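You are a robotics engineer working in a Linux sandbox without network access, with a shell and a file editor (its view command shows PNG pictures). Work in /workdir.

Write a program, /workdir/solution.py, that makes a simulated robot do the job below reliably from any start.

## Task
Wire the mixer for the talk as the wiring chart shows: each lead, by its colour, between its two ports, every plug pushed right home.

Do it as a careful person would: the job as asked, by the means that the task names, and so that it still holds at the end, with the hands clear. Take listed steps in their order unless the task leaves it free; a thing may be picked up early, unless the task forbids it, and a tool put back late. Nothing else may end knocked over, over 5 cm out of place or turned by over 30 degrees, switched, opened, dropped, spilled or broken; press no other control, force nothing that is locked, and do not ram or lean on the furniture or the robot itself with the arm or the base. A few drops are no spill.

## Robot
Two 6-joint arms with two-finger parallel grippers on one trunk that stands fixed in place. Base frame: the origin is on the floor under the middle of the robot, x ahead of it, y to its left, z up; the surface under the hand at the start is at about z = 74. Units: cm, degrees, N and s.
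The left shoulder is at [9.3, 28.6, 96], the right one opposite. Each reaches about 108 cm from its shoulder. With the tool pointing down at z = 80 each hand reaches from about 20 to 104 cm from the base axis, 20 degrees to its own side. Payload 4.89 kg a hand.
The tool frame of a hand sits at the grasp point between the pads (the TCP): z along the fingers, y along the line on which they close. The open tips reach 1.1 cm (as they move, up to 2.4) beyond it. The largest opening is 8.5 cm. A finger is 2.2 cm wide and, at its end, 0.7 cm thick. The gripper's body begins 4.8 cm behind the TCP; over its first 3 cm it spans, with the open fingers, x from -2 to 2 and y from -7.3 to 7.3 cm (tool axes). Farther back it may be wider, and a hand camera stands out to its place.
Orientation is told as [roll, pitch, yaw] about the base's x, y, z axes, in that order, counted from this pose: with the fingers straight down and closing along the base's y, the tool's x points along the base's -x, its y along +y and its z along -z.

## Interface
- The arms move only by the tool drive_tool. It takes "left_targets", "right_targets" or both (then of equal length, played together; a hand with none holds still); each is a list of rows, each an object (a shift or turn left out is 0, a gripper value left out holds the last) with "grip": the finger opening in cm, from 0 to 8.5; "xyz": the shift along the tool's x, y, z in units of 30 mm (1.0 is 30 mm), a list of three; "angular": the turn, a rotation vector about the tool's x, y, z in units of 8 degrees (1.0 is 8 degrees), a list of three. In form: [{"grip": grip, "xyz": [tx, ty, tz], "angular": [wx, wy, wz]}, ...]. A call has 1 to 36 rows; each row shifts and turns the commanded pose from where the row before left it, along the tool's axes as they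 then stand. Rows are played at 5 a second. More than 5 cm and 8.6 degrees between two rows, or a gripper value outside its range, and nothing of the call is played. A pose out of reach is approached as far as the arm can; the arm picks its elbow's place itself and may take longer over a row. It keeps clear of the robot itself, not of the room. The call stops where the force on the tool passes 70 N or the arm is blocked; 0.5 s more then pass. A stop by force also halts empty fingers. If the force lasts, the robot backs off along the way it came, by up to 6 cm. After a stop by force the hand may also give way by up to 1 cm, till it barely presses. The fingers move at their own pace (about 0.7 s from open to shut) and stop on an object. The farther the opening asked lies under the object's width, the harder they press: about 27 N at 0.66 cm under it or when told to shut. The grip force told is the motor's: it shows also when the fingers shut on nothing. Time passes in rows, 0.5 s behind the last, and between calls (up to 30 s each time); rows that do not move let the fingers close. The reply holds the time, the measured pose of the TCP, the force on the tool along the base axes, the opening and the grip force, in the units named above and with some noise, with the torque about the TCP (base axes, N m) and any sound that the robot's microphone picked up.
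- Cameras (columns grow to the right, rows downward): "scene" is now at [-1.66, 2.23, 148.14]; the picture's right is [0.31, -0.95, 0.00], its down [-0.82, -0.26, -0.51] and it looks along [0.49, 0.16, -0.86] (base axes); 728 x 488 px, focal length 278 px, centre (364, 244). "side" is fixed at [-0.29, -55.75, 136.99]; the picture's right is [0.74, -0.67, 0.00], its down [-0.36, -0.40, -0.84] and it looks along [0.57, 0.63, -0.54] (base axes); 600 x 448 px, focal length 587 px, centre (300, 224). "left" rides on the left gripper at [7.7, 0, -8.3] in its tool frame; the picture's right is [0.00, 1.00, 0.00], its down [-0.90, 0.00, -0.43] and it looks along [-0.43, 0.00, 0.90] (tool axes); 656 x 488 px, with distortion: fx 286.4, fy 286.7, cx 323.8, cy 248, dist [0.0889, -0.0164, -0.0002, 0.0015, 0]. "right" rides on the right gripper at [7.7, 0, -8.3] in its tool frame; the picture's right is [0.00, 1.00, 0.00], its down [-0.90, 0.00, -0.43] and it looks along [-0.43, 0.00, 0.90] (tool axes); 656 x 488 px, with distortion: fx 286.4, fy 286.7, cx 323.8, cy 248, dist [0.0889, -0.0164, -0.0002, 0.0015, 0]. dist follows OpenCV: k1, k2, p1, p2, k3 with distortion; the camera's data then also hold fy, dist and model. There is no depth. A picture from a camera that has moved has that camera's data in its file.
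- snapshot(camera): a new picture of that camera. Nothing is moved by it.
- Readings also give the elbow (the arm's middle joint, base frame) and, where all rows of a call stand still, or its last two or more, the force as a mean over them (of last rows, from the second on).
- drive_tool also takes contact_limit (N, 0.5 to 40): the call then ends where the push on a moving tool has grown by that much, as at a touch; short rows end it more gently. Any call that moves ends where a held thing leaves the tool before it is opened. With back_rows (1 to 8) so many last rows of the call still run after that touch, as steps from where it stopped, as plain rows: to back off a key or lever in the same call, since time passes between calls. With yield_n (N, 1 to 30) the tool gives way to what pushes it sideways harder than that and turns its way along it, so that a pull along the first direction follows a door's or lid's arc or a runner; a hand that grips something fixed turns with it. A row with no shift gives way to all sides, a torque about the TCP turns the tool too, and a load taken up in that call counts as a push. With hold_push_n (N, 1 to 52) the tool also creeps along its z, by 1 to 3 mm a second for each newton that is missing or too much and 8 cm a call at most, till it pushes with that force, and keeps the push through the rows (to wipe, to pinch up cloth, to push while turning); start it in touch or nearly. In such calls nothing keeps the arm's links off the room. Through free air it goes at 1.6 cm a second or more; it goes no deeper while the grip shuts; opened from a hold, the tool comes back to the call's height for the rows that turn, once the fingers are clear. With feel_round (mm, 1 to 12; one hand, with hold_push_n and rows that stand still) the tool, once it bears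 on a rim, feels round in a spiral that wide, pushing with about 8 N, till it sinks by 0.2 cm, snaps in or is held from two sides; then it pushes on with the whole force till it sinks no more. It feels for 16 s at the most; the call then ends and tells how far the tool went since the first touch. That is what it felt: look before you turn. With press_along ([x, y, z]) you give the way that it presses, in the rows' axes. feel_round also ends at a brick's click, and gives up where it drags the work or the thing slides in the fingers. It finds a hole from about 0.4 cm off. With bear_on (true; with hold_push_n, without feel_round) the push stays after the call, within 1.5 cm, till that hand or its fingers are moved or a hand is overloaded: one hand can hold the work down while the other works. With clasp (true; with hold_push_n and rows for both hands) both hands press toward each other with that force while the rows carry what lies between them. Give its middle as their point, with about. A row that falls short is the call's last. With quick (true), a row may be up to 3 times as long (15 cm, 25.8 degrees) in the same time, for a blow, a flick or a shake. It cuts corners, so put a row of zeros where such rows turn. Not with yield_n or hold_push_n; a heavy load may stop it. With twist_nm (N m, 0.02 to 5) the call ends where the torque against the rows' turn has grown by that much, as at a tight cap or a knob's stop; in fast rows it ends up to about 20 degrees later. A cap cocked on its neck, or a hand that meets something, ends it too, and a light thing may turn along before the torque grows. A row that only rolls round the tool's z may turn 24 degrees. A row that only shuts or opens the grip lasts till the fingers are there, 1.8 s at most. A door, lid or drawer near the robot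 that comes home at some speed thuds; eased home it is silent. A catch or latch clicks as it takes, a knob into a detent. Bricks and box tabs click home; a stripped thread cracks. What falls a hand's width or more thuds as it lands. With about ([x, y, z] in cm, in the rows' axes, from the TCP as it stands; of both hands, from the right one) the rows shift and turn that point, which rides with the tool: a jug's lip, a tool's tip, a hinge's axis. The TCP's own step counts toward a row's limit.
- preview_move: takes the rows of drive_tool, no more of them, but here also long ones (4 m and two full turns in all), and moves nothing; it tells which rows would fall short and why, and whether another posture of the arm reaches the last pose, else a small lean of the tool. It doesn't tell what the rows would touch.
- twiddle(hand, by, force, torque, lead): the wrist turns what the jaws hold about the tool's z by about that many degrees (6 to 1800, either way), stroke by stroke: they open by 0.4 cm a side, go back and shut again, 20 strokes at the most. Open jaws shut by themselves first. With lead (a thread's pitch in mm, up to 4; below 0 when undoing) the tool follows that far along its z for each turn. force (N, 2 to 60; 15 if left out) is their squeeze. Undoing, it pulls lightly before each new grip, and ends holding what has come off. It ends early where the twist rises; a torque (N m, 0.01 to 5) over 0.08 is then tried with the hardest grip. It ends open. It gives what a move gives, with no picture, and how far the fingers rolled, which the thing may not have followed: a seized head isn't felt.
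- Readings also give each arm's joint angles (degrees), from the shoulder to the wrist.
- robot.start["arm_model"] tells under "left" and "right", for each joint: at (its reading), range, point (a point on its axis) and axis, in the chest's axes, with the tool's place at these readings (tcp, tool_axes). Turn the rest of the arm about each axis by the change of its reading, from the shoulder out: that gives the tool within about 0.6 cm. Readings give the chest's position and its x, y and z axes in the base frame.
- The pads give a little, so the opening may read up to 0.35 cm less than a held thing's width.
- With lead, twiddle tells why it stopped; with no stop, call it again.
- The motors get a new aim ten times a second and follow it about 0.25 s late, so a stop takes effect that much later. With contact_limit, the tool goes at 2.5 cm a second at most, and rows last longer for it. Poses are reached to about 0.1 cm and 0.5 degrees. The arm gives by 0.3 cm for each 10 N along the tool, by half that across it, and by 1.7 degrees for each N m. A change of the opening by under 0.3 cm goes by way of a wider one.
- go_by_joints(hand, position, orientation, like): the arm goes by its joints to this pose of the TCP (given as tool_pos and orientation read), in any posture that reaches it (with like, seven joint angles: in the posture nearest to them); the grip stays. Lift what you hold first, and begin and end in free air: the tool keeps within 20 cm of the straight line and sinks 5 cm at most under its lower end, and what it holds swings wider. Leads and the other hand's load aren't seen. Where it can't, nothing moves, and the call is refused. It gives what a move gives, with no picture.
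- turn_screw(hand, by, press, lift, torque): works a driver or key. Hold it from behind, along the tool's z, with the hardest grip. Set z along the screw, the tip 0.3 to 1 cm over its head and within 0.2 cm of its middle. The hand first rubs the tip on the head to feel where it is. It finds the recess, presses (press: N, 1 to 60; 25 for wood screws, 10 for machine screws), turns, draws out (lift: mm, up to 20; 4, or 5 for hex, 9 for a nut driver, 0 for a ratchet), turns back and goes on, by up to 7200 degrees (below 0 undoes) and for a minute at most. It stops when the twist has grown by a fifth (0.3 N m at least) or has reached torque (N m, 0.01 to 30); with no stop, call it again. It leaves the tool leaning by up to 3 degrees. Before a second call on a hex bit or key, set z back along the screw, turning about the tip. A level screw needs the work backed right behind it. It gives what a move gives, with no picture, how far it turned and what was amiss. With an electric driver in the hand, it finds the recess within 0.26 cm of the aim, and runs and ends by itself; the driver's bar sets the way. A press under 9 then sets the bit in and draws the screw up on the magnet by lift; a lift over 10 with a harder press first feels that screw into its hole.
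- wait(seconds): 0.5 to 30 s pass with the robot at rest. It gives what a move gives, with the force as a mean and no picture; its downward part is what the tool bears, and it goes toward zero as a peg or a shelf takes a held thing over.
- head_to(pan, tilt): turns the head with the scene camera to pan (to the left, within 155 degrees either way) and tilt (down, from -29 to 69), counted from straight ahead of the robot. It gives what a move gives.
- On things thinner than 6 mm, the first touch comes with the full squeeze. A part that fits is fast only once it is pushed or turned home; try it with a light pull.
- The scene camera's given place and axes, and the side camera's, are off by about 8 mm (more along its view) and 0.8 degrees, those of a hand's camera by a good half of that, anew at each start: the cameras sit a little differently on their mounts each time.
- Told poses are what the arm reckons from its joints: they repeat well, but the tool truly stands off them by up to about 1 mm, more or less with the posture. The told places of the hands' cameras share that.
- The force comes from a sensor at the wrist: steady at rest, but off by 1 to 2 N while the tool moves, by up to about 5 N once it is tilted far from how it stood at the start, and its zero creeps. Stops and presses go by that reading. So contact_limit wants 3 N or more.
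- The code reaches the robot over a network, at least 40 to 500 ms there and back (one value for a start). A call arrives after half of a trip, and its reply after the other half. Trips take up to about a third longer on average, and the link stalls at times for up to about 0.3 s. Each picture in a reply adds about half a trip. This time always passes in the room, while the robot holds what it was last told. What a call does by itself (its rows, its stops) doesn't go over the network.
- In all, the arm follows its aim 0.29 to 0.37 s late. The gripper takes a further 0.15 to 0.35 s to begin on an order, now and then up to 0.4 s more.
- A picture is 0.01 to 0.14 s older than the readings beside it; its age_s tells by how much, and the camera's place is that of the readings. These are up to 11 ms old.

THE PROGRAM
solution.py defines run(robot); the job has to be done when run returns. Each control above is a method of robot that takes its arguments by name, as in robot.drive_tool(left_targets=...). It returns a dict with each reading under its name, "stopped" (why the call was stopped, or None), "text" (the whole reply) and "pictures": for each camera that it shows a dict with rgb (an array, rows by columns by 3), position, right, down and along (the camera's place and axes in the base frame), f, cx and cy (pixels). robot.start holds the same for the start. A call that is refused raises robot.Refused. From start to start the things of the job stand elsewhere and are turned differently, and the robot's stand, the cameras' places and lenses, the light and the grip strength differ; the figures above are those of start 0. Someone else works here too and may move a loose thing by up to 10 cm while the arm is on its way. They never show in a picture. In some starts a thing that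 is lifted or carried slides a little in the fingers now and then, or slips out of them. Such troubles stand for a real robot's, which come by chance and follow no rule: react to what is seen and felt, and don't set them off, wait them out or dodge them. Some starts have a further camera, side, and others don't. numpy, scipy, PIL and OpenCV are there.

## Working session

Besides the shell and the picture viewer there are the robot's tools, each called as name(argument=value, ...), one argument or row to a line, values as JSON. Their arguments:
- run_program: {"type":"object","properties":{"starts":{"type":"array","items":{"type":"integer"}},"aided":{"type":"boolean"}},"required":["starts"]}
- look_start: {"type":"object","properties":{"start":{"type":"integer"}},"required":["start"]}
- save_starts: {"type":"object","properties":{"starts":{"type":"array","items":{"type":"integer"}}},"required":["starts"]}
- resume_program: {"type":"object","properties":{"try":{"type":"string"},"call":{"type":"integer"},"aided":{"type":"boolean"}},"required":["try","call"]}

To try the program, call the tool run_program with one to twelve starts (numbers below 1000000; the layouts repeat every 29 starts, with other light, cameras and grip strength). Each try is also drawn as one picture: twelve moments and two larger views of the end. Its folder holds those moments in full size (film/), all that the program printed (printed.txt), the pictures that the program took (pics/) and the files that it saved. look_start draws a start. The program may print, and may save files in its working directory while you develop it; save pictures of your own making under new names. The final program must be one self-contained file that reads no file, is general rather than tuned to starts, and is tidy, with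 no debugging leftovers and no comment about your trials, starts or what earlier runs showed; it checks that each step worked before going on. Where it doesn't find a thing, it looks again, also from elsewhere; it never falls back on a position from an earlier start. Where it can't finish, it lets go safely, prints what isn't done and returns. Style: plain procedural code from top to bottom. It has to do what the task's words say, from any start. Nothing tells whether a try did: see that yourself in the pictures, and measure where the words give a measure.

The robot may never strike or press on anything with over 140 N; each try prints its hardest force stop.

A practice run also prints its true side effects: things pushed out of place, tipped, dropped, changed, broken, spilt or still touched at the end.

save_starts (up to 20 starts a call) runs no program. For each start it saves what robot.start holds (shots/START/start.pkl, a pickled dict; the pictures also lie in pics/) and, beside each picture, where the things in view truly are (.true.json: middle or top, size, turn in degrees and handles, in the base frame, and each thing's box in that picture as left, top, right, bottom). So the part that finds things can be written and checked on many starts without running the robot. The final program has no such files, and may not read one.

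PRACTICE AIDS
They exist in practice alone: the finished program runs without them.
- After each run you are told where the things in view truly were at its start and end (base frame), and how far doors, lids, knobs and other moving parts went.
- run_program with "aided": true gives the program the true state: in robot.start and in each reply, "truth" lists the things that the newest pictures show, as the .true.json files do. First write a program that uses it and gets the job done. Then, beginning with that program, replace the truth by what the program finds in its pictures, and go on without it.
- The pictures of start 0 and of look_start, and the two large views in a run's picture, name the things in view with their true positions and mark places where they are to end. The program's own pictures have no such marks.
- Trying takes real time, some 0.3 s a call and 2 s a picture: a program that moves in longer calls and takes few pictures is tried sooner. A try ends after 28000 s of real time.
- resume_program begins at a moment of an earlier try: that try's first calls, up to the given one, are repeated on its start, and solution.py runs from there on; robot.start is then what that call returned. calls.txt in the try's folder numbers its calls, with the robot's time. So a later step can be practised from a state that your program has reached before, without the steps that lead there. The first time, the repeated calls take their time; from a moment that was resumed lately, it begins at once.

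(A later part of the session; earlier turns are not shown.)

```bash
cd /workdir && cat build.sh && wc -l src/*.py && cat tmp/r1.py && cat src/10_head.py src/15_motion.py
```

```text
#!/bin/bash
# build.sh [extra file]: dev build
cd /workdir; cat src/[1-8]*.py src/90_dev.py $1 > solution.py; python3 -m py_compile solution.py && wc -l solution.py
  133 src/10_head.py
  208 src/15_motion.py
  232 src/20_ports.py
  201 src/30_plugs.py
  265 src/40_grasp.py
  188 src/45_inhand.py
  141 src/60_main.py
   36 src/90_dev.py
 1404 total


def run(robot):
    desk = new_desk(robot)
    _N[0] = 383
    desk.hand, desk.table, desk.seated, desk.drawn, desk.port_levels = 'right', 73.97087958678502, {('yellow', 'mixer'), ('yellow', 'yellow'), ('red', 'red'), ('blue', 'mixer'), ('red', 'mixer'), ('blue', 'blue')}, set(), {'right': 78.36, 'left': 78.17}
    desk.ports = {k: SimpleNamespace(centre=np.array(c), yaw=y) for k, (c, y) in {'mixer': ([59.77672506271736, 2.3441366090557265, 78.36288451387755], -0.7680812658917837), 'yellow': ([59.11987515072563, 42.02560283411957, 78.17087958678502], 7.1286797021974495), 'red': ([58.723029439603124, 31.872208210613756, 78.17087958678502], 4.6821660620428345), 'blue': ([60.96555448472414, 21.91911018898374, 78.17087958678502], -0.32697314375052144), 'green': ([59.272320664979794, -18.098733520927752, 78.17087958678502], 5.5), 'white': ([60.00403322689438, -30.746666029324537, 78.17087958678502], -6.5)}.items()}
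    desk.mounts = {k: np.array(v) for k, v in {'left': [-0.2551085320573353, 0.53982699778972, 0.26507634854705114, 0.0025457941782864725, -0.0012540676082185029, 0.003473231147545911], 'right': [-0.5313946514886839, -0.06779811702195142, -0.13577228892303292, 0.0023983234748800675, 0.003392414211885375, 0.00048552479459039433]}.items()}
    desk.drawn=set(); connect(desk,'white','white',2); check_ports(desk)
    print('seated', len(desk.seated))
"""Wire the talk desk: five leads, each between its device and its port on the mixer."""
from itertools import islice, product
from types import SimpleNamespace

import cv2
import numpy as np
from scipy import ndimage
from scipy.optimize import least_squares
from scipy.spatial.transform import Rotation

# The wiring chart, in the order of the mixer's ports from left to right. The port of each
# device is ringed in the colour of its lead. Lengths are in cm, angles in degrees.
CHART = {
    'yellow': ('battery pack', 'DC IN'),
    'red': ('host microphone', 'MIC 1'),
    'blue': ('guest microphone', 'MIC 2'),
    'green': ('headphone amplifier', 'PHONES'),
    'white': ('video camera', 'CAMERA'),
}
COLOURS = list(CHART)

# Plugs: a coloured barrel with a metal pin in front and a black boot behind.
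RADIUS = {'yellow': 0.55, 'red': 0.7, 'blue': 0.7, 'green': 0.7, 'white': 0.55}
PIN = {'yellow': 1.0, 'red': 3.0, 'blue': 3.0, 'green': 3.0, 'white': 1.4}
BARREL, BOOT = 3.3, 0.9
CABLE, CABLE_RADIUS = 48.0, 0.22

# Devices as boxes, counted from the table under the (middle) port: from and to along the way
# in, from and to towards the left, and height.
MICROPHONE = [(0, 10, -4, 4, 7.8), (2.3, 7.7, -2.7, 2.7, 21.2)]
CASES = {'yellow': [(0, 10, -3.5, 3.5, 8.6)], 'red': MICROPHONE, 'blue': MICROPHONE,
         'green': [(0, 10, -5, 5, 7.8), (1.5, 9, -4, 4, 9.1)],
         'white': [(0, 10, -6, 6, 8.6), (1.5, 8.5, -11.5, 5, 12.5)],
         'mixer': [(0, 10, -12, 12, 7.8), (1.5, 10, -10, 10, 9.1)]}
TABLE, PORT_HEIGHT, PORT_PITCH, RING = 74.0, 4.2, 4.5, 1.11

# Hands.
HANDS = {'left': 1, 'right': -1}
DOWN = np.diag([-1.0, 1.0, -1.0])
UP = np.array([0.0, 0.0, 1.0])
ARM_AXIS, ARM_OFFSET, SHOULDER_HEIGHT = np.array([6.0, 42.0]), 13.3, 96.0
PALM, WRIST, WRIST_LINK, CAMERA = 8.0, 24.2, 10.0, np.array([8.3, 0.0, -10.0])
PARKING, PARKED_SHOULDER, STAND = np.array([30.0, 58.0]), np.array([22.6, 32.8]), (23.0, 26.0, 92.5)
FINGERTIP, PAD = 2.44, 1.1
TILT, GRASP_AT, SAG = 15.0, -0.2, 0.14
SKIM, CLEAN = 2 * CABLE_RADIUS, 0.12
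WIDE = 8.5

# Where the pin feels for a hole, to the left of it and above it as it was seen.
PROBES = [(0.0, 0.0), (0.0, 0.22), (0.0, -0.22), (0.2, 0.1), (-0.2, 0.1), (0.2, -0.12), (-0.2, -0.12),
          (0.0, 0.44), (0.0, -0.44)]


class Trouble(Exception):
    """A step did not work out."""


class Barred(Trouble):
    """The fingers can't get at a plug."""


class Caught(Trouble):
    """A lead does not follow its plug."""


# ---------------------------------------------------------------- geometry and cameras

def ahead(yaw):
    return np.array([np.cos(np.radians(yaw)), np.sin(np.radians(yaw)), 0.0])


def beside(yaw):
    return ahead(yaw + 90.0)


def other(hand):
    return 'left' if hand == 'right' else 'right'


def wrap(angle):
    return (angle + 180.0) % 360.0 - 180.0


def tool_axes(yaw, tilt=0.0, roll=0.0):
    """Axes of a hand that heads along yaw, with its fingers tilted forward and rolled about that heading."""
    return Rotation.from_euler('yxz', [-tilt, roll, yaw], degrees=True).as_matrix() @ DOWN


def mounted(picture, mount):
    """The picture with its camera's pose corrected by a shift and a turn in the camera's own axes."""
    told = np.array([picture['right'], picture['down'], picture['along']], float)
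    return dict(picture, eye=np.array(picture['position'], float) + mount[:3] @ told,
                axes=Rotation.from_rotvec(mount[3:]).as_matrix().T @ told)


def project(view, points):
    q = (np.asarray(points, float) - view['eye']) @ view['axes'].T
    depth = np.maximum(q[..., 2], 0.01)
    x, y = q[..., 0] / depth, q[..., 1] / depth
    k1, k2, p1, p2, k3 = view['dist']
    r2 = np.minimum(x * x + y * y, 3.0)
    gain = 1 + r2 * (k1 + r2 * (k2 + r2 * k3))
    u = x * gain + 2 * p1 * x * y + p2 * (r2 + 2 * x * x)
    v = y * gain + 2 * p2 * x * y + p1 * (r2 + 2 * y * y)
    return np.stack([view['cx'] + view['f'] * u, view['cy'] + view['fy'] * v], -1)


def rays(view, pixels):
    """Directions in which pixels look."""
    lens = np.array([[view['f'], 0, view['cx']], [0, view['fy'], view['cy']], [0, 0, 1]], float)
    flat = cv2.undistortPoints(np.reshape(pixels, (-1, 1, 2)), lens, np.array(view['dist'], float))[:, 0]
    return np.c_[flat, np.ones(len(flat))] @ view['axes']


def on_level(view, pixel, z):
    line = rays(view, pixel)[0]
    return view['eye'] + line * (z - view['eye'][2]) / line[2]


def lookup(image, pixels):
    """Values of an image at fractional pixels, zero outside it."""
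    grid = np.clip(pixels, -9, 9999).astype(np.float32).reshape(-1, pixels.shape[-2], 2)
    values = cv2.remap(image, grid[..., 0], grid[..., 1], cv2.INTER_LINEAR)
    return values.reshape(pixels.shape[:-1] + image.shape[2:])


def sample(view, points, image=None):
    return lookup(view['image'] if image is None else image, project(view, points))


def level_grid(x_range, y_range, z, step):
    x, y = np.meshgrid(np.arange(*x_range, step), np.arange(*y_range, step), indexing='ij')
    return np.stack([x, y, np.full_like(x, z)], -1)


# ---------------------------------------------------------------- moving the hands
# A stance is the place of a hand's grasp point followed by its heading, tilt and roll.

def bearing(hand, place):
    """The way in which an arm points when its hand is over a place."""
    x, y = place[0] - ARM_AXIS[0], HANDS[hand] * place[1] - ARM_AXIS[1]
    return HANDS[hand] * np.degrees(np.arctan2(y, x) + np.arcsin(min(ARM_OFFSET / np.hypot(x, y), 1.0)))


def at(hand, place, yaw=0.0, tilt=TILT, roll=0.0):
    """A stance whose heading is counted within the range of that hand's wrist."""
    middle = bearing(hand, place)
    return np.r_[place, middle + wrap(yaw - middle), tilt, roll]


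def stance(desk, hand):
    turn = Rotation.from_euler('xyz', desk.reading[hand + '_orientation'], degrees=True)
    pitch, roll, yaw = turn.as_euler('yxz', degrees=True)
    return at(hand, desk.reading[hand + '_tool_pos'], yaw, -pitch, roll)


def shifted(start, shift):
    return start + np.r_[shift, 0.0, 0.0, 0.0]


def steps(route, length, angle=7.0):
    """A route of stances, cut into steps no longer and no wider than given."""
    path = [route[0]]
    for start, goal in zip(route, route[1:]):
        count = max(np.linalg.norm(goal[:3] - start[:3]) / length, np.linalg.norm(goal[3:] - start[3:]) / angle)
        path.extend(np.linspace(start, goal, int(np.ceil(count)) + 1)[1:])
    return path


def rows_along(path):
    rows = []
    for start, goal in zip(path, path[1:]):
        axes = tool_axes(*start[3:])
        turn = Rotation.from_matrix(axes.T @ tool_axes(*goal[3:])).as_rotvec(degrees=True)
        rows.append({'xyz': ((goal[:3] - start[:3]) @ axes / 3).tolist(), 'angular': (turn / 8).tolist()})
    return rows


def drive(desk, hand, rows, **options):
    """Play rows with one hand, as many calls as that takes; tells why it stopped, if it did."""
    for first in range(0, len(rows), 36):
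        desk.reading = desk.robot.drive_tool(**{hand + '_targets': rows[first:first + 36]}, **options)
        if desk.reading['stopped']:
            break
    return desk.reading['stopped']


def move(desk, hand, *route, step=4.0, **options):
    return drive(desk, hand, rows_along(steps([stance(desk, hand), *route], step)), **options)


def set_grip(desk, hand, opening):
    drive(desk, hand, [{'grip': opening}, {}])
    return desk.reading[hand + '_gripper_width']


def force(desk, hand):
    return np.array(desk.reading[hand + '_ft_force'], float)


def hand_outline(opening):
    """Points on the outside of a gripper and its camera, in the tool's axes."""
    half, knuckle = opening / 2, 6.15 + 0.18 * opening
    z = np.array([-10.5, -7.8, -6.8, -2.2, 1.7, 1.8, FINGERTIP])
    x = np.array([3.0, 1.9, 1.9, 1.9, PAD, PAD, PAD])
    y = np.array([3.75, knuckle, knuckle, half + 2.8, half + 1.25, half + 0.7, half + 0.7])
    points = [(a * np.interp(level, z, x), b * np.interp(level, z, y), level)
              for level in np.r_[z, np.arange(-10, 2, 0.6)] for a in (-1, 0, 1) for b in (-1, 0, 1) if a or b]
    points += [(3.9 * np.cos(angle), 3.9 * np.sin(angle), level)
               for angle in np.arange(12) * np.pi / 6 for level in np.arange(-22, -10, 1.9)]
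    points += [(a, b, level) for a in (6.5, 9.9) for b in (-1.6, 1.6) for level in (-12, -8)]
    points += [(-5.6, b, level) for b in (-2, 0, 2) for level in (-12.2, -8.6)]
    return np.array(points)


def solids(desk):
    """The devices and the seated plugs, each as a port and a box in that port's axes."""
    boxes = [(port, (back, right, 0.0, front, left, height))
             for name, port in desk.ports.items() for back, front, right, left, height in CASES[name]]
    for colour, device in desk.seated:
        side = slot(colour) if device == 'mixer' else 0.0
        boxes.append((desk.ports[device],
                      (-BARREL - BOOT, side - 0.7, PORT_HEIGHT - 0.7, 0.0, side + 0.7, PORT_HEIGHT + 0.7)))
    return boxes


def room_around(desk, points):
    """How far points lie from the nearest device or seated plug; below zero inside one."""
    room = np.full(points.shape[:-1], np.inf)
    for port, box in solids(desk):
        local = (points - port.centre + PORT_HEIGHT * UP) @ np.transpose([ahead(port.yaw), beside(port.yaw), UP])
        outside = np.maximum(box[:3] - local, local - box[3:])
        room = np.minimum(room, np.linalg.norm(np.maximum(outside, 0), axis=-1) + np.minimum(outside.max(-1), 0))
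    return room


def clearance(desk, route, opening, load=()):
    """The least room that a gripper has along a route; load adds points that it holds, in the tool's axes."""
    outline = np.vstack([hand_outline(opening), *load])
    points = [step[:3] + outline @ tool_axes(*step[3:]).T for step in steps(route, 1.0)]
    return room_around(desk, np.array(points)).min()


def within_reach(hand, route, slack=0.0):
    """Whether an arm can follow a route without stretching out, folding up, overturning or meeting the robot."""
    mirror = np.array([1, HANDS[hand]])
    for step in steps(route, 3.0):
        axes = tool_axes(*step[3:])
        fingers = axes[:, 2]
        palm, wrist = step[:3] - PALM * fingers, step[:3] - WRIST * fingers
        parts = np.array([step[:3], step[:3] + axes @ CAMERA, wrist])[:, :2] * mirror * [1, -1]
        way = bearing(hand, wrist)
        outward = (wrist[:2] - ARM_AXIS * mirror) @ ahead(way)[:2]
        lean = np.arctan2(fingers @ ahead(way), -fingers[2])
        span = np.hypot(outward - WRIST_LINK * np.cos(lean), wrist[2] - SHOULDER_HEIGHT - WRIST_LINK * np.sin(lean))
        margins = (2 * (span - 15.8), 79.0 - span, outward - 12.0, (165.0 - abs(step[3] - way)) / 3,
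                   np.linalg.norm(palm[:2] - ARM_AXIS * mirror) - 23.5, max(np.subtract(abs(palm), STAND)),
                   np.linalg.norm(parts - PARKED_SHOULDER, axis=1).min() - 12.5, np.linalg.norm(parts - PARKING, axis=1).min() - 16.5)
        if min(margins) < -slack:
            return False
    return True


def free_stance(desk, hand, goal, opening, room=1.5):
    """The stance nearest to goal, further back or higher up, that is in reach and clear of the devices."""
    shifts = [np.array([-back, 0.0, up]) for back in range(-8, 12) for up in range(0, 22, 2)]
    for shift in sorted(shifts, key=np.linalg.norm):
        place = shifted(goal, shift)
        if within_reach(hand, [place]) and clearance(desk, [place], opening) > room:
            return place
    return None


def routes(desk, hand, goal, opening, height=11.0, load=()):
    """Ways for a hand to a stance that cross the table at this height at least and keep off the devices, the shortest first."""
    start = stance(desk, hand)
    ends = min(clearance(desk, [start], opening, load), clearance(desk, [goal], opening, load))
    ways = sorted(product((0, 6, 12, 22), (0, 4, 9, -5, -12), (0, 3, 6)), key=lambda way: way[0] + abs(way[1]) + way[2])
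    for room, (rise, back, out) in product((min(ends, 1.5), min(ends, 0.5)), ways):
        route = [start, goal]
        route[1:1] = [shifted(end, max(desk.table + height + rise - end[2], 0.0) * UP - shift * ahead(0))
                      for end, shift in ((start, out), (start, out + back), (goal, out + back), (goal, out))]
        if (within_reach(hand, route[1:], 0.6) and clearance(desk, route[2:4], opening, load) > room + 0.5
                and clearance(desk, route, opening, load) > room - 0.15):
            yield route


def find_route(desk, hand, goal, opening, height=11.0, load=()):
    """The shortest way to a stance that the robot says it can follow, or None."""
    for route in islice(routes(desk, hand, goal, opening, height, load), 25):
        rows = rows_along(steps(route, 5.0, 12.0))[:36] or [{}]
        if 'fall short' not in desk.robot.preview_move(**{hand + '_targets': rows})['text']:
            return route
    return None


def travel(desk, hand, goal, opening=None):
    """Take an empty hand to a stance above the table, after parking the other one."""
    if desk.hand not in (None, hand):
        park(desk)
    desk.hand = hand
    route = find_route(desk, hand, goal, max(desk.reading[hand + '_gripper_width'], opening or 0.0))
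    if route is None:
        raise Barred(f'the {hand} hand has no way to {goal[:3].round().tolist()}')
    rows = rows_along(steps(route, 4.5)) or [{}]
    if opening is not None:
        rows[len(rows) // 2]['grip'] = opening
    if drive(desk, hand, rows) or np.linalg.norm(stance(desk, hand)[:3] - goal[:3]) > 2.0:
        raise Trouble(f'the {hand} hand did not get to {goal[:3].round().tolist()}')


def lift_clear(desk, back=0.0):
    """Lift the working hand off the table; where a taut lead clings to its fingers, slacken that and lift again."""
    hand, start = desk.hand, stance(desk, desk.hand)
    opening = desk.reading[hand + '_gripper_width']
    for forward, aside in ((0, 0), (4, 0), (3, 6), (3, -6), (7, 0), (-4, 0)):
        low = shifted(start, [forward - back, aside, 3.0])
        top = free_stance(desk, hand, shifted(low, max(desk.table + 17 - low[2], 0) * UP), opening, 0.5)
        if forward and (top is None or clearance(desk, [stance(desk, hand), low], opening) < 0.3):
            continue
        stopped = move(desk, hand, low, shifted(low, 3 * UP), shifted(low, 6 * UP) if top is None else top, step=2.0, contact_limit=4.0)
        if not stopped:
            return
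        note('clings', forward, aside, stance(desk, hand), force(desk, hand))
        if opening < 5.0 and clearance(desk, [stance(desk, hand)], 5.0) > 0.5:
            opening = set_grip(desk, hand, 5.1)


def park(desk):
    """Take the working hand out to its side."""
    hand = desk.hand
    if hand:
        travel(desk, hand, at(hand, np.r_[PARKING * [1, HANDS[hand]], desk.table + 31], tilt=0.0))
    desk.hand = None


def look(desk, hand):
    """A new picture of a hand's camera."""
    picture = desk.robot.snapshot(camera=hand)['pictures'][hand]
    image = cv2.GaussianBlur(picture['rgb'].astype(np.float32), (0, 0), 0.7)
    return mounted(dict(picture, image=image), desk.mounts[hand])
```

```bash
cd /workdir && cat src/45_inhand.py src/60_main.py src/90_dev.py
```

```text
# ---------------------------------------------------------------- plugging in

def arc_points(hand_at, centre, axis, along, radius, angles):
    """Points on the upper side of a circle round a held plug's axis, in the base frame."""
    axes = tool_axes(*hand_at[3:])
    side = np.array([0.0, 1.0, 0.0])
    ring = np.outer(np.cos(angles), np.cross(axis, side)) + np.outer(np.sin(angles), side)
    return hand_at[:3] + (centre[..., None, :] + along * axis + radius * ring) @ axes.T


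def pitched(axis, angle):
    """A held plug's axis with its tip raised by an angle."""
    return Rotation.from_rotvec([0.0, -angle, 0.0], degrees=True).apply(axis)


def measure_hold(desk, hold, view):
    """How a held plug has moved: along itself, across and along the fingers, and its pitch; None if it is unclear."""
    hand_at, rgb, radius = stance(desk, hold.hand), view['image'], hold.plug.radius
    shade = rgb[..., 2] - 0.7 * rgb[..., 0] if hold.colour == 'white' else tint(rgb, hold.colour)
    shade = np.maximum(shade, 0) / (rgb.max(-1) + 25)
    along, across = np.meshgrid(np.arange(-1.3, 1.3, 0.02), np.arange(-0.3, 0.3, 0.02))
    centres = hold.centre + along[..., None] * hold.axis + across[..., None] * [0.0, 1.0, 0.0]
    angles = np.linspace(-1.3, 1.3, 15)
    marks = ((BARREL / 2 - 0.05, radius - 0.02, 1), (-BARREL / 2, 0.58 * radius, -1))
    seen, clear = [], []
    for end, size, sign in marks:
        inner, outer = (sample(view, arc_points(hand_at, centres, hold.axis, end + gap, size + gap, angles), shade)
                        for gap in (-0.09, 0.09))
        edge = cv2.GaussianBlur(np.sqrt(np.maximum(sign * (inner - outer), 0)).mean(-1), (0, 0), 1.5) ** 2
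        best = centres[np.unravel_index(edge.argmax(), edge.shape)]
        seen.append(project(view, arc_points(hand_at, best, hold.axis, end, size, [0.0]))[0])
        clear.append(edge.max())

    def misses(change):
        centre, axis = hold.centre + change[0] * hold.axis + [0.0, change[1], change[2]], pitched(hold.axis, change[3])
        model = [project(view, arc_points(hand_at, centre, axis, end, size, [0.0]))[0] for end, size, _ in marks]
        return np.r_[np.ravel(np.subtract(model, seen)) / 0.7, change / [0.2, 0.2, 0.2, 3.0]]

    change = least_squares(misses, np.zeros(4)).x
    note('inhand', hold.colour, hold.hand, 'raw', -misses(np.zeros(4))[:4] * 0.7, 'clear', np.array(clear), 'change', change)
    return change if min(clear) > 0.07 else None


def plug_stance(desk, hold, device, gap, offset=(0.0, 0.0)):
    """The stance with a held plug's barrel that far in front of its port, and offset to the left and upward."""
    centre, yaw = socket(desk, hold.colour, device)
    centre = np.r_[centre[:2], desk.table + PORT_HEIGHT + SAG + offset[1]] + offset[0] * beside(yaw)
    return stance_for(hold, centre - (BARREL / 2 + gap) * ahead(yaw), yaw)


def sight_port(desk, hold, device):
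    """Carry a plug to above its port, and measure the port anew."""
    for side in (2.25, -2.25, 6.75, -6.75):
        carry(desk, hold, plug_stance(desk, hold, device, 4.85, (side, 11.0)))
        moved = update_port(desk, hold.hand, look(desk, hold.hand), hold.colour, device)
        if moved is not None and moved < 1.5:
            return
    raise Trouble(f'the port of the {hold.colour} plug is not to be seen')


def line_up(desk, hold, device):
    """Hold a plug in front of its port, and allow for how it has moved in the fingers; gives that hold."""
    guide(desk, hold, plug_stance(desk, hold, device, 4.85, (0.0, 3.0)), plug_stance(desk, hold, device, 4.2))
    change = measure_hold(desk, hold, look(desk, hold.hand))
    if change is None:
        return hold
    along, across, sunk, pitch = change - np.clip(change, [0, 0, -0.07, -1.2], [0, 0, 0.07, 1.2])
    hold = SimpleNamespace(**dict(vars(hold), centre=hold.centre + along * hold.axis + [0.0, across, sunk],
                                  axis=pitched(hold.axis, pitch), lean=hold.lean - [pitch, 0.0]))
    if not -8 < pitch < 6 or max(abs(along), abs(sunk)) > 0.6:
        raise Trouble(f'the {hold.colour} plug sits askew in the fingers')
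    return hold


def feel(desk, hold, lever):
    """The force on a hand, and the torque in N cm about a point that rides with it."""
    arm = tool_axes(*stance(desk, hold.hand)[3:]) @ lever
    torque = 100 * np.array(desk.reading[hold.hand + '_wrist_torque']) - np.cross(arm, force(desk, hold.hand))
    return np.array([force(desk, hold.hand), torque])


def nudge(desk, hold, shift, turn=np.zeros(3), lever=np.zeros(3)):
    """Shift a hand's aim a little and turn it about a point; tells whether something was heard to snap."""
    axes = tool_axes(*stance(desk, hold.hand)[3:])
    shift = shift - np.cross(np.radians(turn), axes @ lever)
    drive(desk, hold.hand, [{'xyz': (shift @ axes / 3).tolist(), 'angular': (turn @ axes / 8).tolist()}])
    return 'snap' in desk.reading['text']


def regrip(desk, hold, slid):
    """Let go of a plug that stands in its socket, and take it again level and further back by as much as it slid."""
    now = stance(desk, hold.hand)
    yaw = now[3] - hold.turn
    centre = now[:3] + tool_axes(*now[3:]) @ hold.centre - slid * ahead(yaw)
    set_grip(desk, hold.hand, 2 * hold.plug.radius + 0.6)
    move(desk, hold.hand, stance_for(hold, np.r_[centre[:2], desk.table + PORT_HEIGHT], yaw))
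    set_grip(desk, hold.hand, 0.0)


def push_home(desk, hold, device, offset):
    """Push a plug into its port step by step, giving way to all sides; tells how it ended and how deep it went.

    Bearing down on the socket keeps a light device from sliding away while the plug passes the catch. If the
    device slides even so, the plug goes on without side load until the rail behind the device holds against it.
    """
    hand, pin, yaw = hold.hand, PIN[hold.colour], desk.ports[device].yaw
    axes = np.array([ahead(yaw), beside(yaw), UP])
    home = plug_stance(desk, hold, device, 0.0, offset)
    tip, lever = (hold.centre + (BARREL / 2 + part * pin) * hold.axis for part in (1.0, 0.6))

    def tip_error():
        now = stance(desk, hand)
        return axes @ (now[:3] + tool_axes(*now[3:]) @ tip - home[:3] - tool_axes(*home[3:]) @ tip)

    guide(desk, hold, shifted(home, -(pin + 0.45) * axes[0]), step=0.5)
    drive(desk, hand, [{}, {}])
    rest = feel(desk, hold, lever)
    line = []
    result, bearing_down, easy_depth, regrips = 'stuck', True, -pin, 0
    for _ in range(90):
        depth, aside = tip_error()[0], tip_error()[1:]
        (pull, sideways, down), twist = (feel(desk, hold, lever) - rest) @ axes.T
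        line.append(f"{depth:.2f}:{-pull:.0f}({sideways:.0f},{down:.0f})" + (f'[{aside[0]:.2f},{aside[1]:.2f}]' if depth < 0.3 - pin else f'[{twist[1]:.0f},{twist[2]:.0f}]' if abs(twist[1:]).max() > 12 else ''))
        if depth < max(0.4 - pin, -1.5) and -pull > (6.0 if depth < 0.22 - pin else 9.0):
            result = 'missed'
            break
        easy_depth = depth if -pull < 14.5 else easy_depth
        if -pull > 25.0 or depth > easy_depth + 0.6:
            regrips += 1
            if regrips > 2:
                break
            regrip(desk, hold, depth - easy_depth)
            line.append('REGRIP')
            bearing_down = False
            continue
        if depth > 10.0 or not held(desk, hold):
            break
        bearing_down &= depth < 0.35 and (-pull < 14.5 or depth < -0.1)
        step, turn = 0.3 if 0.5 - pin < depth < -1.4 or depth > 0.35 and -pull < 8.5 else 0.17, np.zeros(3)
        if depth < 0.15 - pin and -pull < 1.5:
            give = -0.7 * aside
        else:
            wanted = np.interp(depth, [-1.3, -0.5], [2.0, 7.0]) if bearing_down and -pull > 4.0 and depth > 0.25 - pin else 0.5
            give = np.array([0.012 * sideways, 0.02 * (down - wanted)])
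            step *= 0.3 if abs(wanted - down) > 3.0 else 1.0
            turn[1:] = 0.07 * (twist - np.clip(twist, -10, 10))[1:] * (abs(stance(desk, hand) - home)[[4, 3]] < [4, 20])
        if nudge(desk, hold, np.r_[step, np.clip(give, -0.09, 0.09)] @ axes, turn @ axes, lever):
            nudge(desk, hold, 0.12 * axes[0])
            depth, result = tip_error()[0] - 0.1, 'home'
            line.append(f'{depth:.2f} SNAP {-(feel(desk, hold, lever) - rest)[0] @ axes[0]:.0f}')
            break
    note(hold.colour, device, offset, result, ' '.join(line), 'turned', (stance(desk, hand) - home)[3:])
    for _ in range(5):
        load = axes @ (feel(desk, hold, lever) - rest)[0]
        if np.linalg.norm(load) > 3.0 and result != 'missed':
            nudge(desk, hold, np.clip(load * [0.014, 0.012, 0.02], -0.2, 0.2) @ axes)
    return result, depth


def plug_in(desk, hold, device):
    """Seat a held plug in its port, feeling round for the hole if it misses, and let go of it."""
    hand, colour = hold.hand, hold.colour
    sight_port(desk, hold, device)
    port = desk.ports[device]
    for count, offset in enumerate(PROBES):
        if count % 3 == 0:
            aimed = line_up(desk, hold, device)
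        result, depth = push_home(desk, aimed, device, offset)
        way = ahead(port.yaw)
        if result == 'home':
            if depth > 2.5:
                # The device has slid: it is drawn back to its place by the seated plug.
                before = stance(desk, hand)
                move(desk, hand, shifted(before, -(depth - 0.5) * way), step=0.3, contact_limit=9.0)
                note('drawn back', before, stance(desk, hand), force(desk, hand), desk.reading['text'][-100:])
                depth += (stance(desk, hand) - before)[:3] @ way
            port.centre = port.centre + max(depth - 0.1, 0.0) * way
            desk.seated.add((colour, device))
            set_grip(desk, hand, 2 * RADIUS[colour] + 1.2)
            desk.hold = None
            return lift_clear(desk, 0.6)
        if result == 'stuck':
            move(desk, hand, shifted(stance(desk, hand), -(depth + PIN[colour] + 0.8) * way), step=0.4)
            break
        nudge(desk, hold, -(depth + PIN[colour] + 0.6) * way)
    raise Trouble(f'the {colour} plug did not go home')


# ---------------------------------------------------------------- the job

def survey(desk):
    """Lift the hands, find the devices and fit the hands' cameras."""
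    for hand in HANDS:
        start = stance(desk, hand)
        move(desk, hand, shifted(start, max(desk.table + 33 - start[2], 0) * UP))
        desk.hand = hand
        park(desk)
    views, fitted = find_devices(desk), []
    for hand in ('right', 'left'):
        fitted += calibrate(desk, hand, views[hand] + tour_ports(desk, hand))
    for colour in COLOURS:
        port = desk.ports[colour]
        port.yaw = face_heading(facing(fitted, port), port.centre, colour)
    note({name: (port.centre[:2].round(2).tolist(), round(float(port.yaw), 1)) for name, port in desk.ports.items()})


def offside(desk, point):
    """How far to the left of the mixer a point lies."""
    return point[1] - desk.ports['mixer'].centre[1]


def plug_for(desk, colour, device):
    """The loose plug of a lead for one of its ports: for the device, the one on the device's side."""
    side = np.sign(offside(desk, desk.ports[colour].centre)) * (-1 if device == 'mixer' else 1)
    return max(search_plugs(desk, colour), key=lambda plug: side * plug.centre[1])


def draw_out(desk, hold):
    """Draw a lead outward by its held plug until its other end is out from under the leads that are done."""
    mixer = desk.ports['mixer'].centre
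    side = np.sign(offside(desk, desk.ports[hold.colour].centre))
    places = sorted(mixer[0] - np.arange(10.0, 27.0, 2.0), key=lambda x: abs(x - hold.plug.centre[0] + 3.0))
    for out, x in product((63, 59, 55), places):
        goal = stance_for(hold, np.r_[x, mixer[1] + side * out, desk.table + 16], 90.0 * side)
        route = find_route(desk, hold.hand, goal, 1.4, 14.0, plug_outline(hold))
        if route and clearance(desk, [goal], 1.4) > 1.5:
            stopped = move(desk, hold.hand, *route[1:], step=2.0, contact_limit=5.0)
            note('drawn out', goal, stopped, stance(desk, hold.hand))
            break
    desk.drawn.add(hold.colour)


def connect(desk, colour, device, tries):
    """Put one end of a lead into its port, trying anew where a step fails."""
    barred = False
    for _ in range(tries):
        try:
            if barred:
                drag_plug(desk, plug_for(desk, colour, device))
            barred = False
            hold = take_plug(desk, plug_for(desk, colour, device), device)
            loops = {lead for lead, end in desk.seated if end == 'mixer'}
            if loops and device != 'mixer' and colour not in loops | desk.drawn:
                draw_out(desk, hold)
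            return plug_in(desk, hold, device)
        except (Trouble, desk.robot.Refused) as trouble:
            print(f'{colour} lead: {trouble}')
            note('TROUBLE', colour, device, trouble)
            barred = isinstance(trouble, (Barred, Caught)) and not barred
            empty_hand(desk, device, isinstance(trouble, Caught))


def work_through(desk, ends):
    """Connect these ends in turn; one that fails waits for the others, which may clear its way."""
    for tries, end in product((2, 4), ends):
        if end not in desk.seated:
            connect(desk, *end, tries)


def wire_side(desk, side, any_order):
    """Connect the devices on one side of the mixer: the leads go into the devices first, then into the mixer."""
    leads = [colour for colour in COLOURS if side * offside(desk, desk.ports[colour].centre) > 0]

    def nearness(colour):
        try:
            return plug_for(desk, colour, colour).centre[0]
        except Trouble:
            return 0.0

    # Plugs that lie near the devices go first, before a seated plug bars the way to them.
    first = sorted((colour for colour in leads if (colour, colour) not in desk.seated), key=nearness, reverse=True)
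    work_through(desk, [(colour, colour) for colour in first])
    then = sorted(leads, key=lambda colour: -side * slot(colour))
    work_through(desk, [(colour, 'mixer') for colour in then if any_order or (colour, colour) in desk.seated])


def check_ports(desk):
    """Look at the ports that are thought to be done; one that shows no plug of its colour is to be done again."""
    along, across = np.meshgrid(np.arange(-5.5, 1.5, 0.1), np.arange(-2.0, 2.0, 0.1))
    tables = []
    for colour, device in sorted(desk.seated, key=lambda end: socket(desk, *end)[0][1]):
        centre, yaw = socket(desk, colour, device)
        points = centre + along[..., None] * ahead(yaw) + across[..., None] * beside(yaw)

        def plugged():
            return any(cv2.blur(on_map(table, table.shares[colour], points), (24, 9)).max() > 0.75 for table in tables if table)

        for back, aside in ((8, 8), (3, 0), (12, -6)):
            if not plugged():
                goal = np.r_[centre[0] - back, centre[1] + aside, desk.table + 28, 0.0, 0.0, 0.0]
                tables.append(look_down(desk, desk.hand or 'right', goal, 0.12, PORT_HEIGHT))
        note('check', colour, device, plugged(), len(tables))
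        if not plugged():
            desk.seated.remove((colour, device))


def undone(desk):
    return [(colour, device) for colour in COLOURS for device in (colour, 'mixer') if (colour, device) not in desk.seated]


def wire_all(desk):
    """Connect both sides and check the ports, going over what is left a few times."""
    survey(desk)
    for turn in range(3):
        for side in HANDS.values():
            wire_side(desk, side, turn > 0 or not desk.drawn and side > 0)
        check_ports(desk)
        if not undone(desk):
            return


def run(robot):
    desk = SimpleNamespace(robot=robot, reading=robot.start, hand=None, hold=None, table=TABLE, ports={}, port_levels={},
                           seated=set(), drawn=set(), maps={}, mishaps=[],
                           mounts={hand: np.zeros(6) for hand in HANDS}, touch={hand: 0.0 for hand in HANDS})
    note_desk(desk)
    for step in (wire_all, park):
        try:
            step(desk)
        except (Trouble, robot.Refused) as trouble:
            print(trouble)
            empty_hand(desk, 'mixer', True)
    for colour, device in undone(desk):
        name, label = CHART[colour]
        print(f'Not done: the {colour} lead is not in ' + (f'{label} of the mixer.' if device == 'mixer' else f'the {name}.'))
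    if not undone(desk):
        print('All five leads are wired as the chart shows.')


# ---- dev only
import pickle as _pickle, time as _time
_LOG = []
_DESK = []
def _fmt(a):
    if isinstance(a, (np.ndarray, float, np.floating)): return str(np.round(a, 2).tolist())
    return str(a)
def note(*a):
    t = _DESK[0].reading.get('clock', 0) if _DESK else 0
    with open('notes.txt', 'a') as f: f.write(f'[{t:.0f}s #{_N[0]}] ' + ' '.join(_fmt(x) for x in a) + '\n')
_N = [0]
class _Spy:
    def __init__(self, robot): self._r = robot
    def __getattr__(self, k):
        v = getattr(self._r, k)
        if k in ('drive_tool', 'snapshot', 'wait', 'preview_move', 'head_to', 'go_by_joints'):
            def f(*a, **kw):
                r = v(*a, **kw); _N[0] += 1
                if k == 'snapshot':
                    cam = kw['camera']; d = _DESK[0]
                    _LOG.append(dict(n=_N[0], cam=cam, pic={q: w for q, w in r['pictures'][cam].items() if q != 'rgb'}, truth=r.get('truth'), mount=d.mounts.get(cam), table=d.table,
                                     ports={q: (w.centre.copy(), w.yaw) for q, w in d.ports.items() if w}, seated=set(d.seated), reading={q: w for q, w in d.reading.items() if q not in ('pictures', 'arm_model', 'truth')}))
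                    _pickle.dump(_LOG, open('log.pkl', 'wb'))
                elif k != 'preview_move' or 'short' in r['text']:
                    with open('replies.txt', 'a') as fh: fh.write(f'#{_N[0]} {k} ' + str({q: (w if 'targets' not in q else len(w)) for q, w in kw.items()}) + ' ' + r['text'].replace('\n', ' | ') + '\n')
                return r
            return f
        return v
def note_desk(desk):
    desk.robot = _Spy(desk.robot); _DESK.append(desk)
def new_desk(robot):
    desk = SimpleNamespace(robot=robot, reading=robot.start, hand=None, table=74.0, ports={}, seated=set(), drawn=set(), mishaps=[], touch={hand: 0.0 for hand in HANDS}, port_levels={}, maps={}, hold=None, mounts={hand: np.zeros(6) for hand in HANDS})
    note_desk(desk)
    return desk
```

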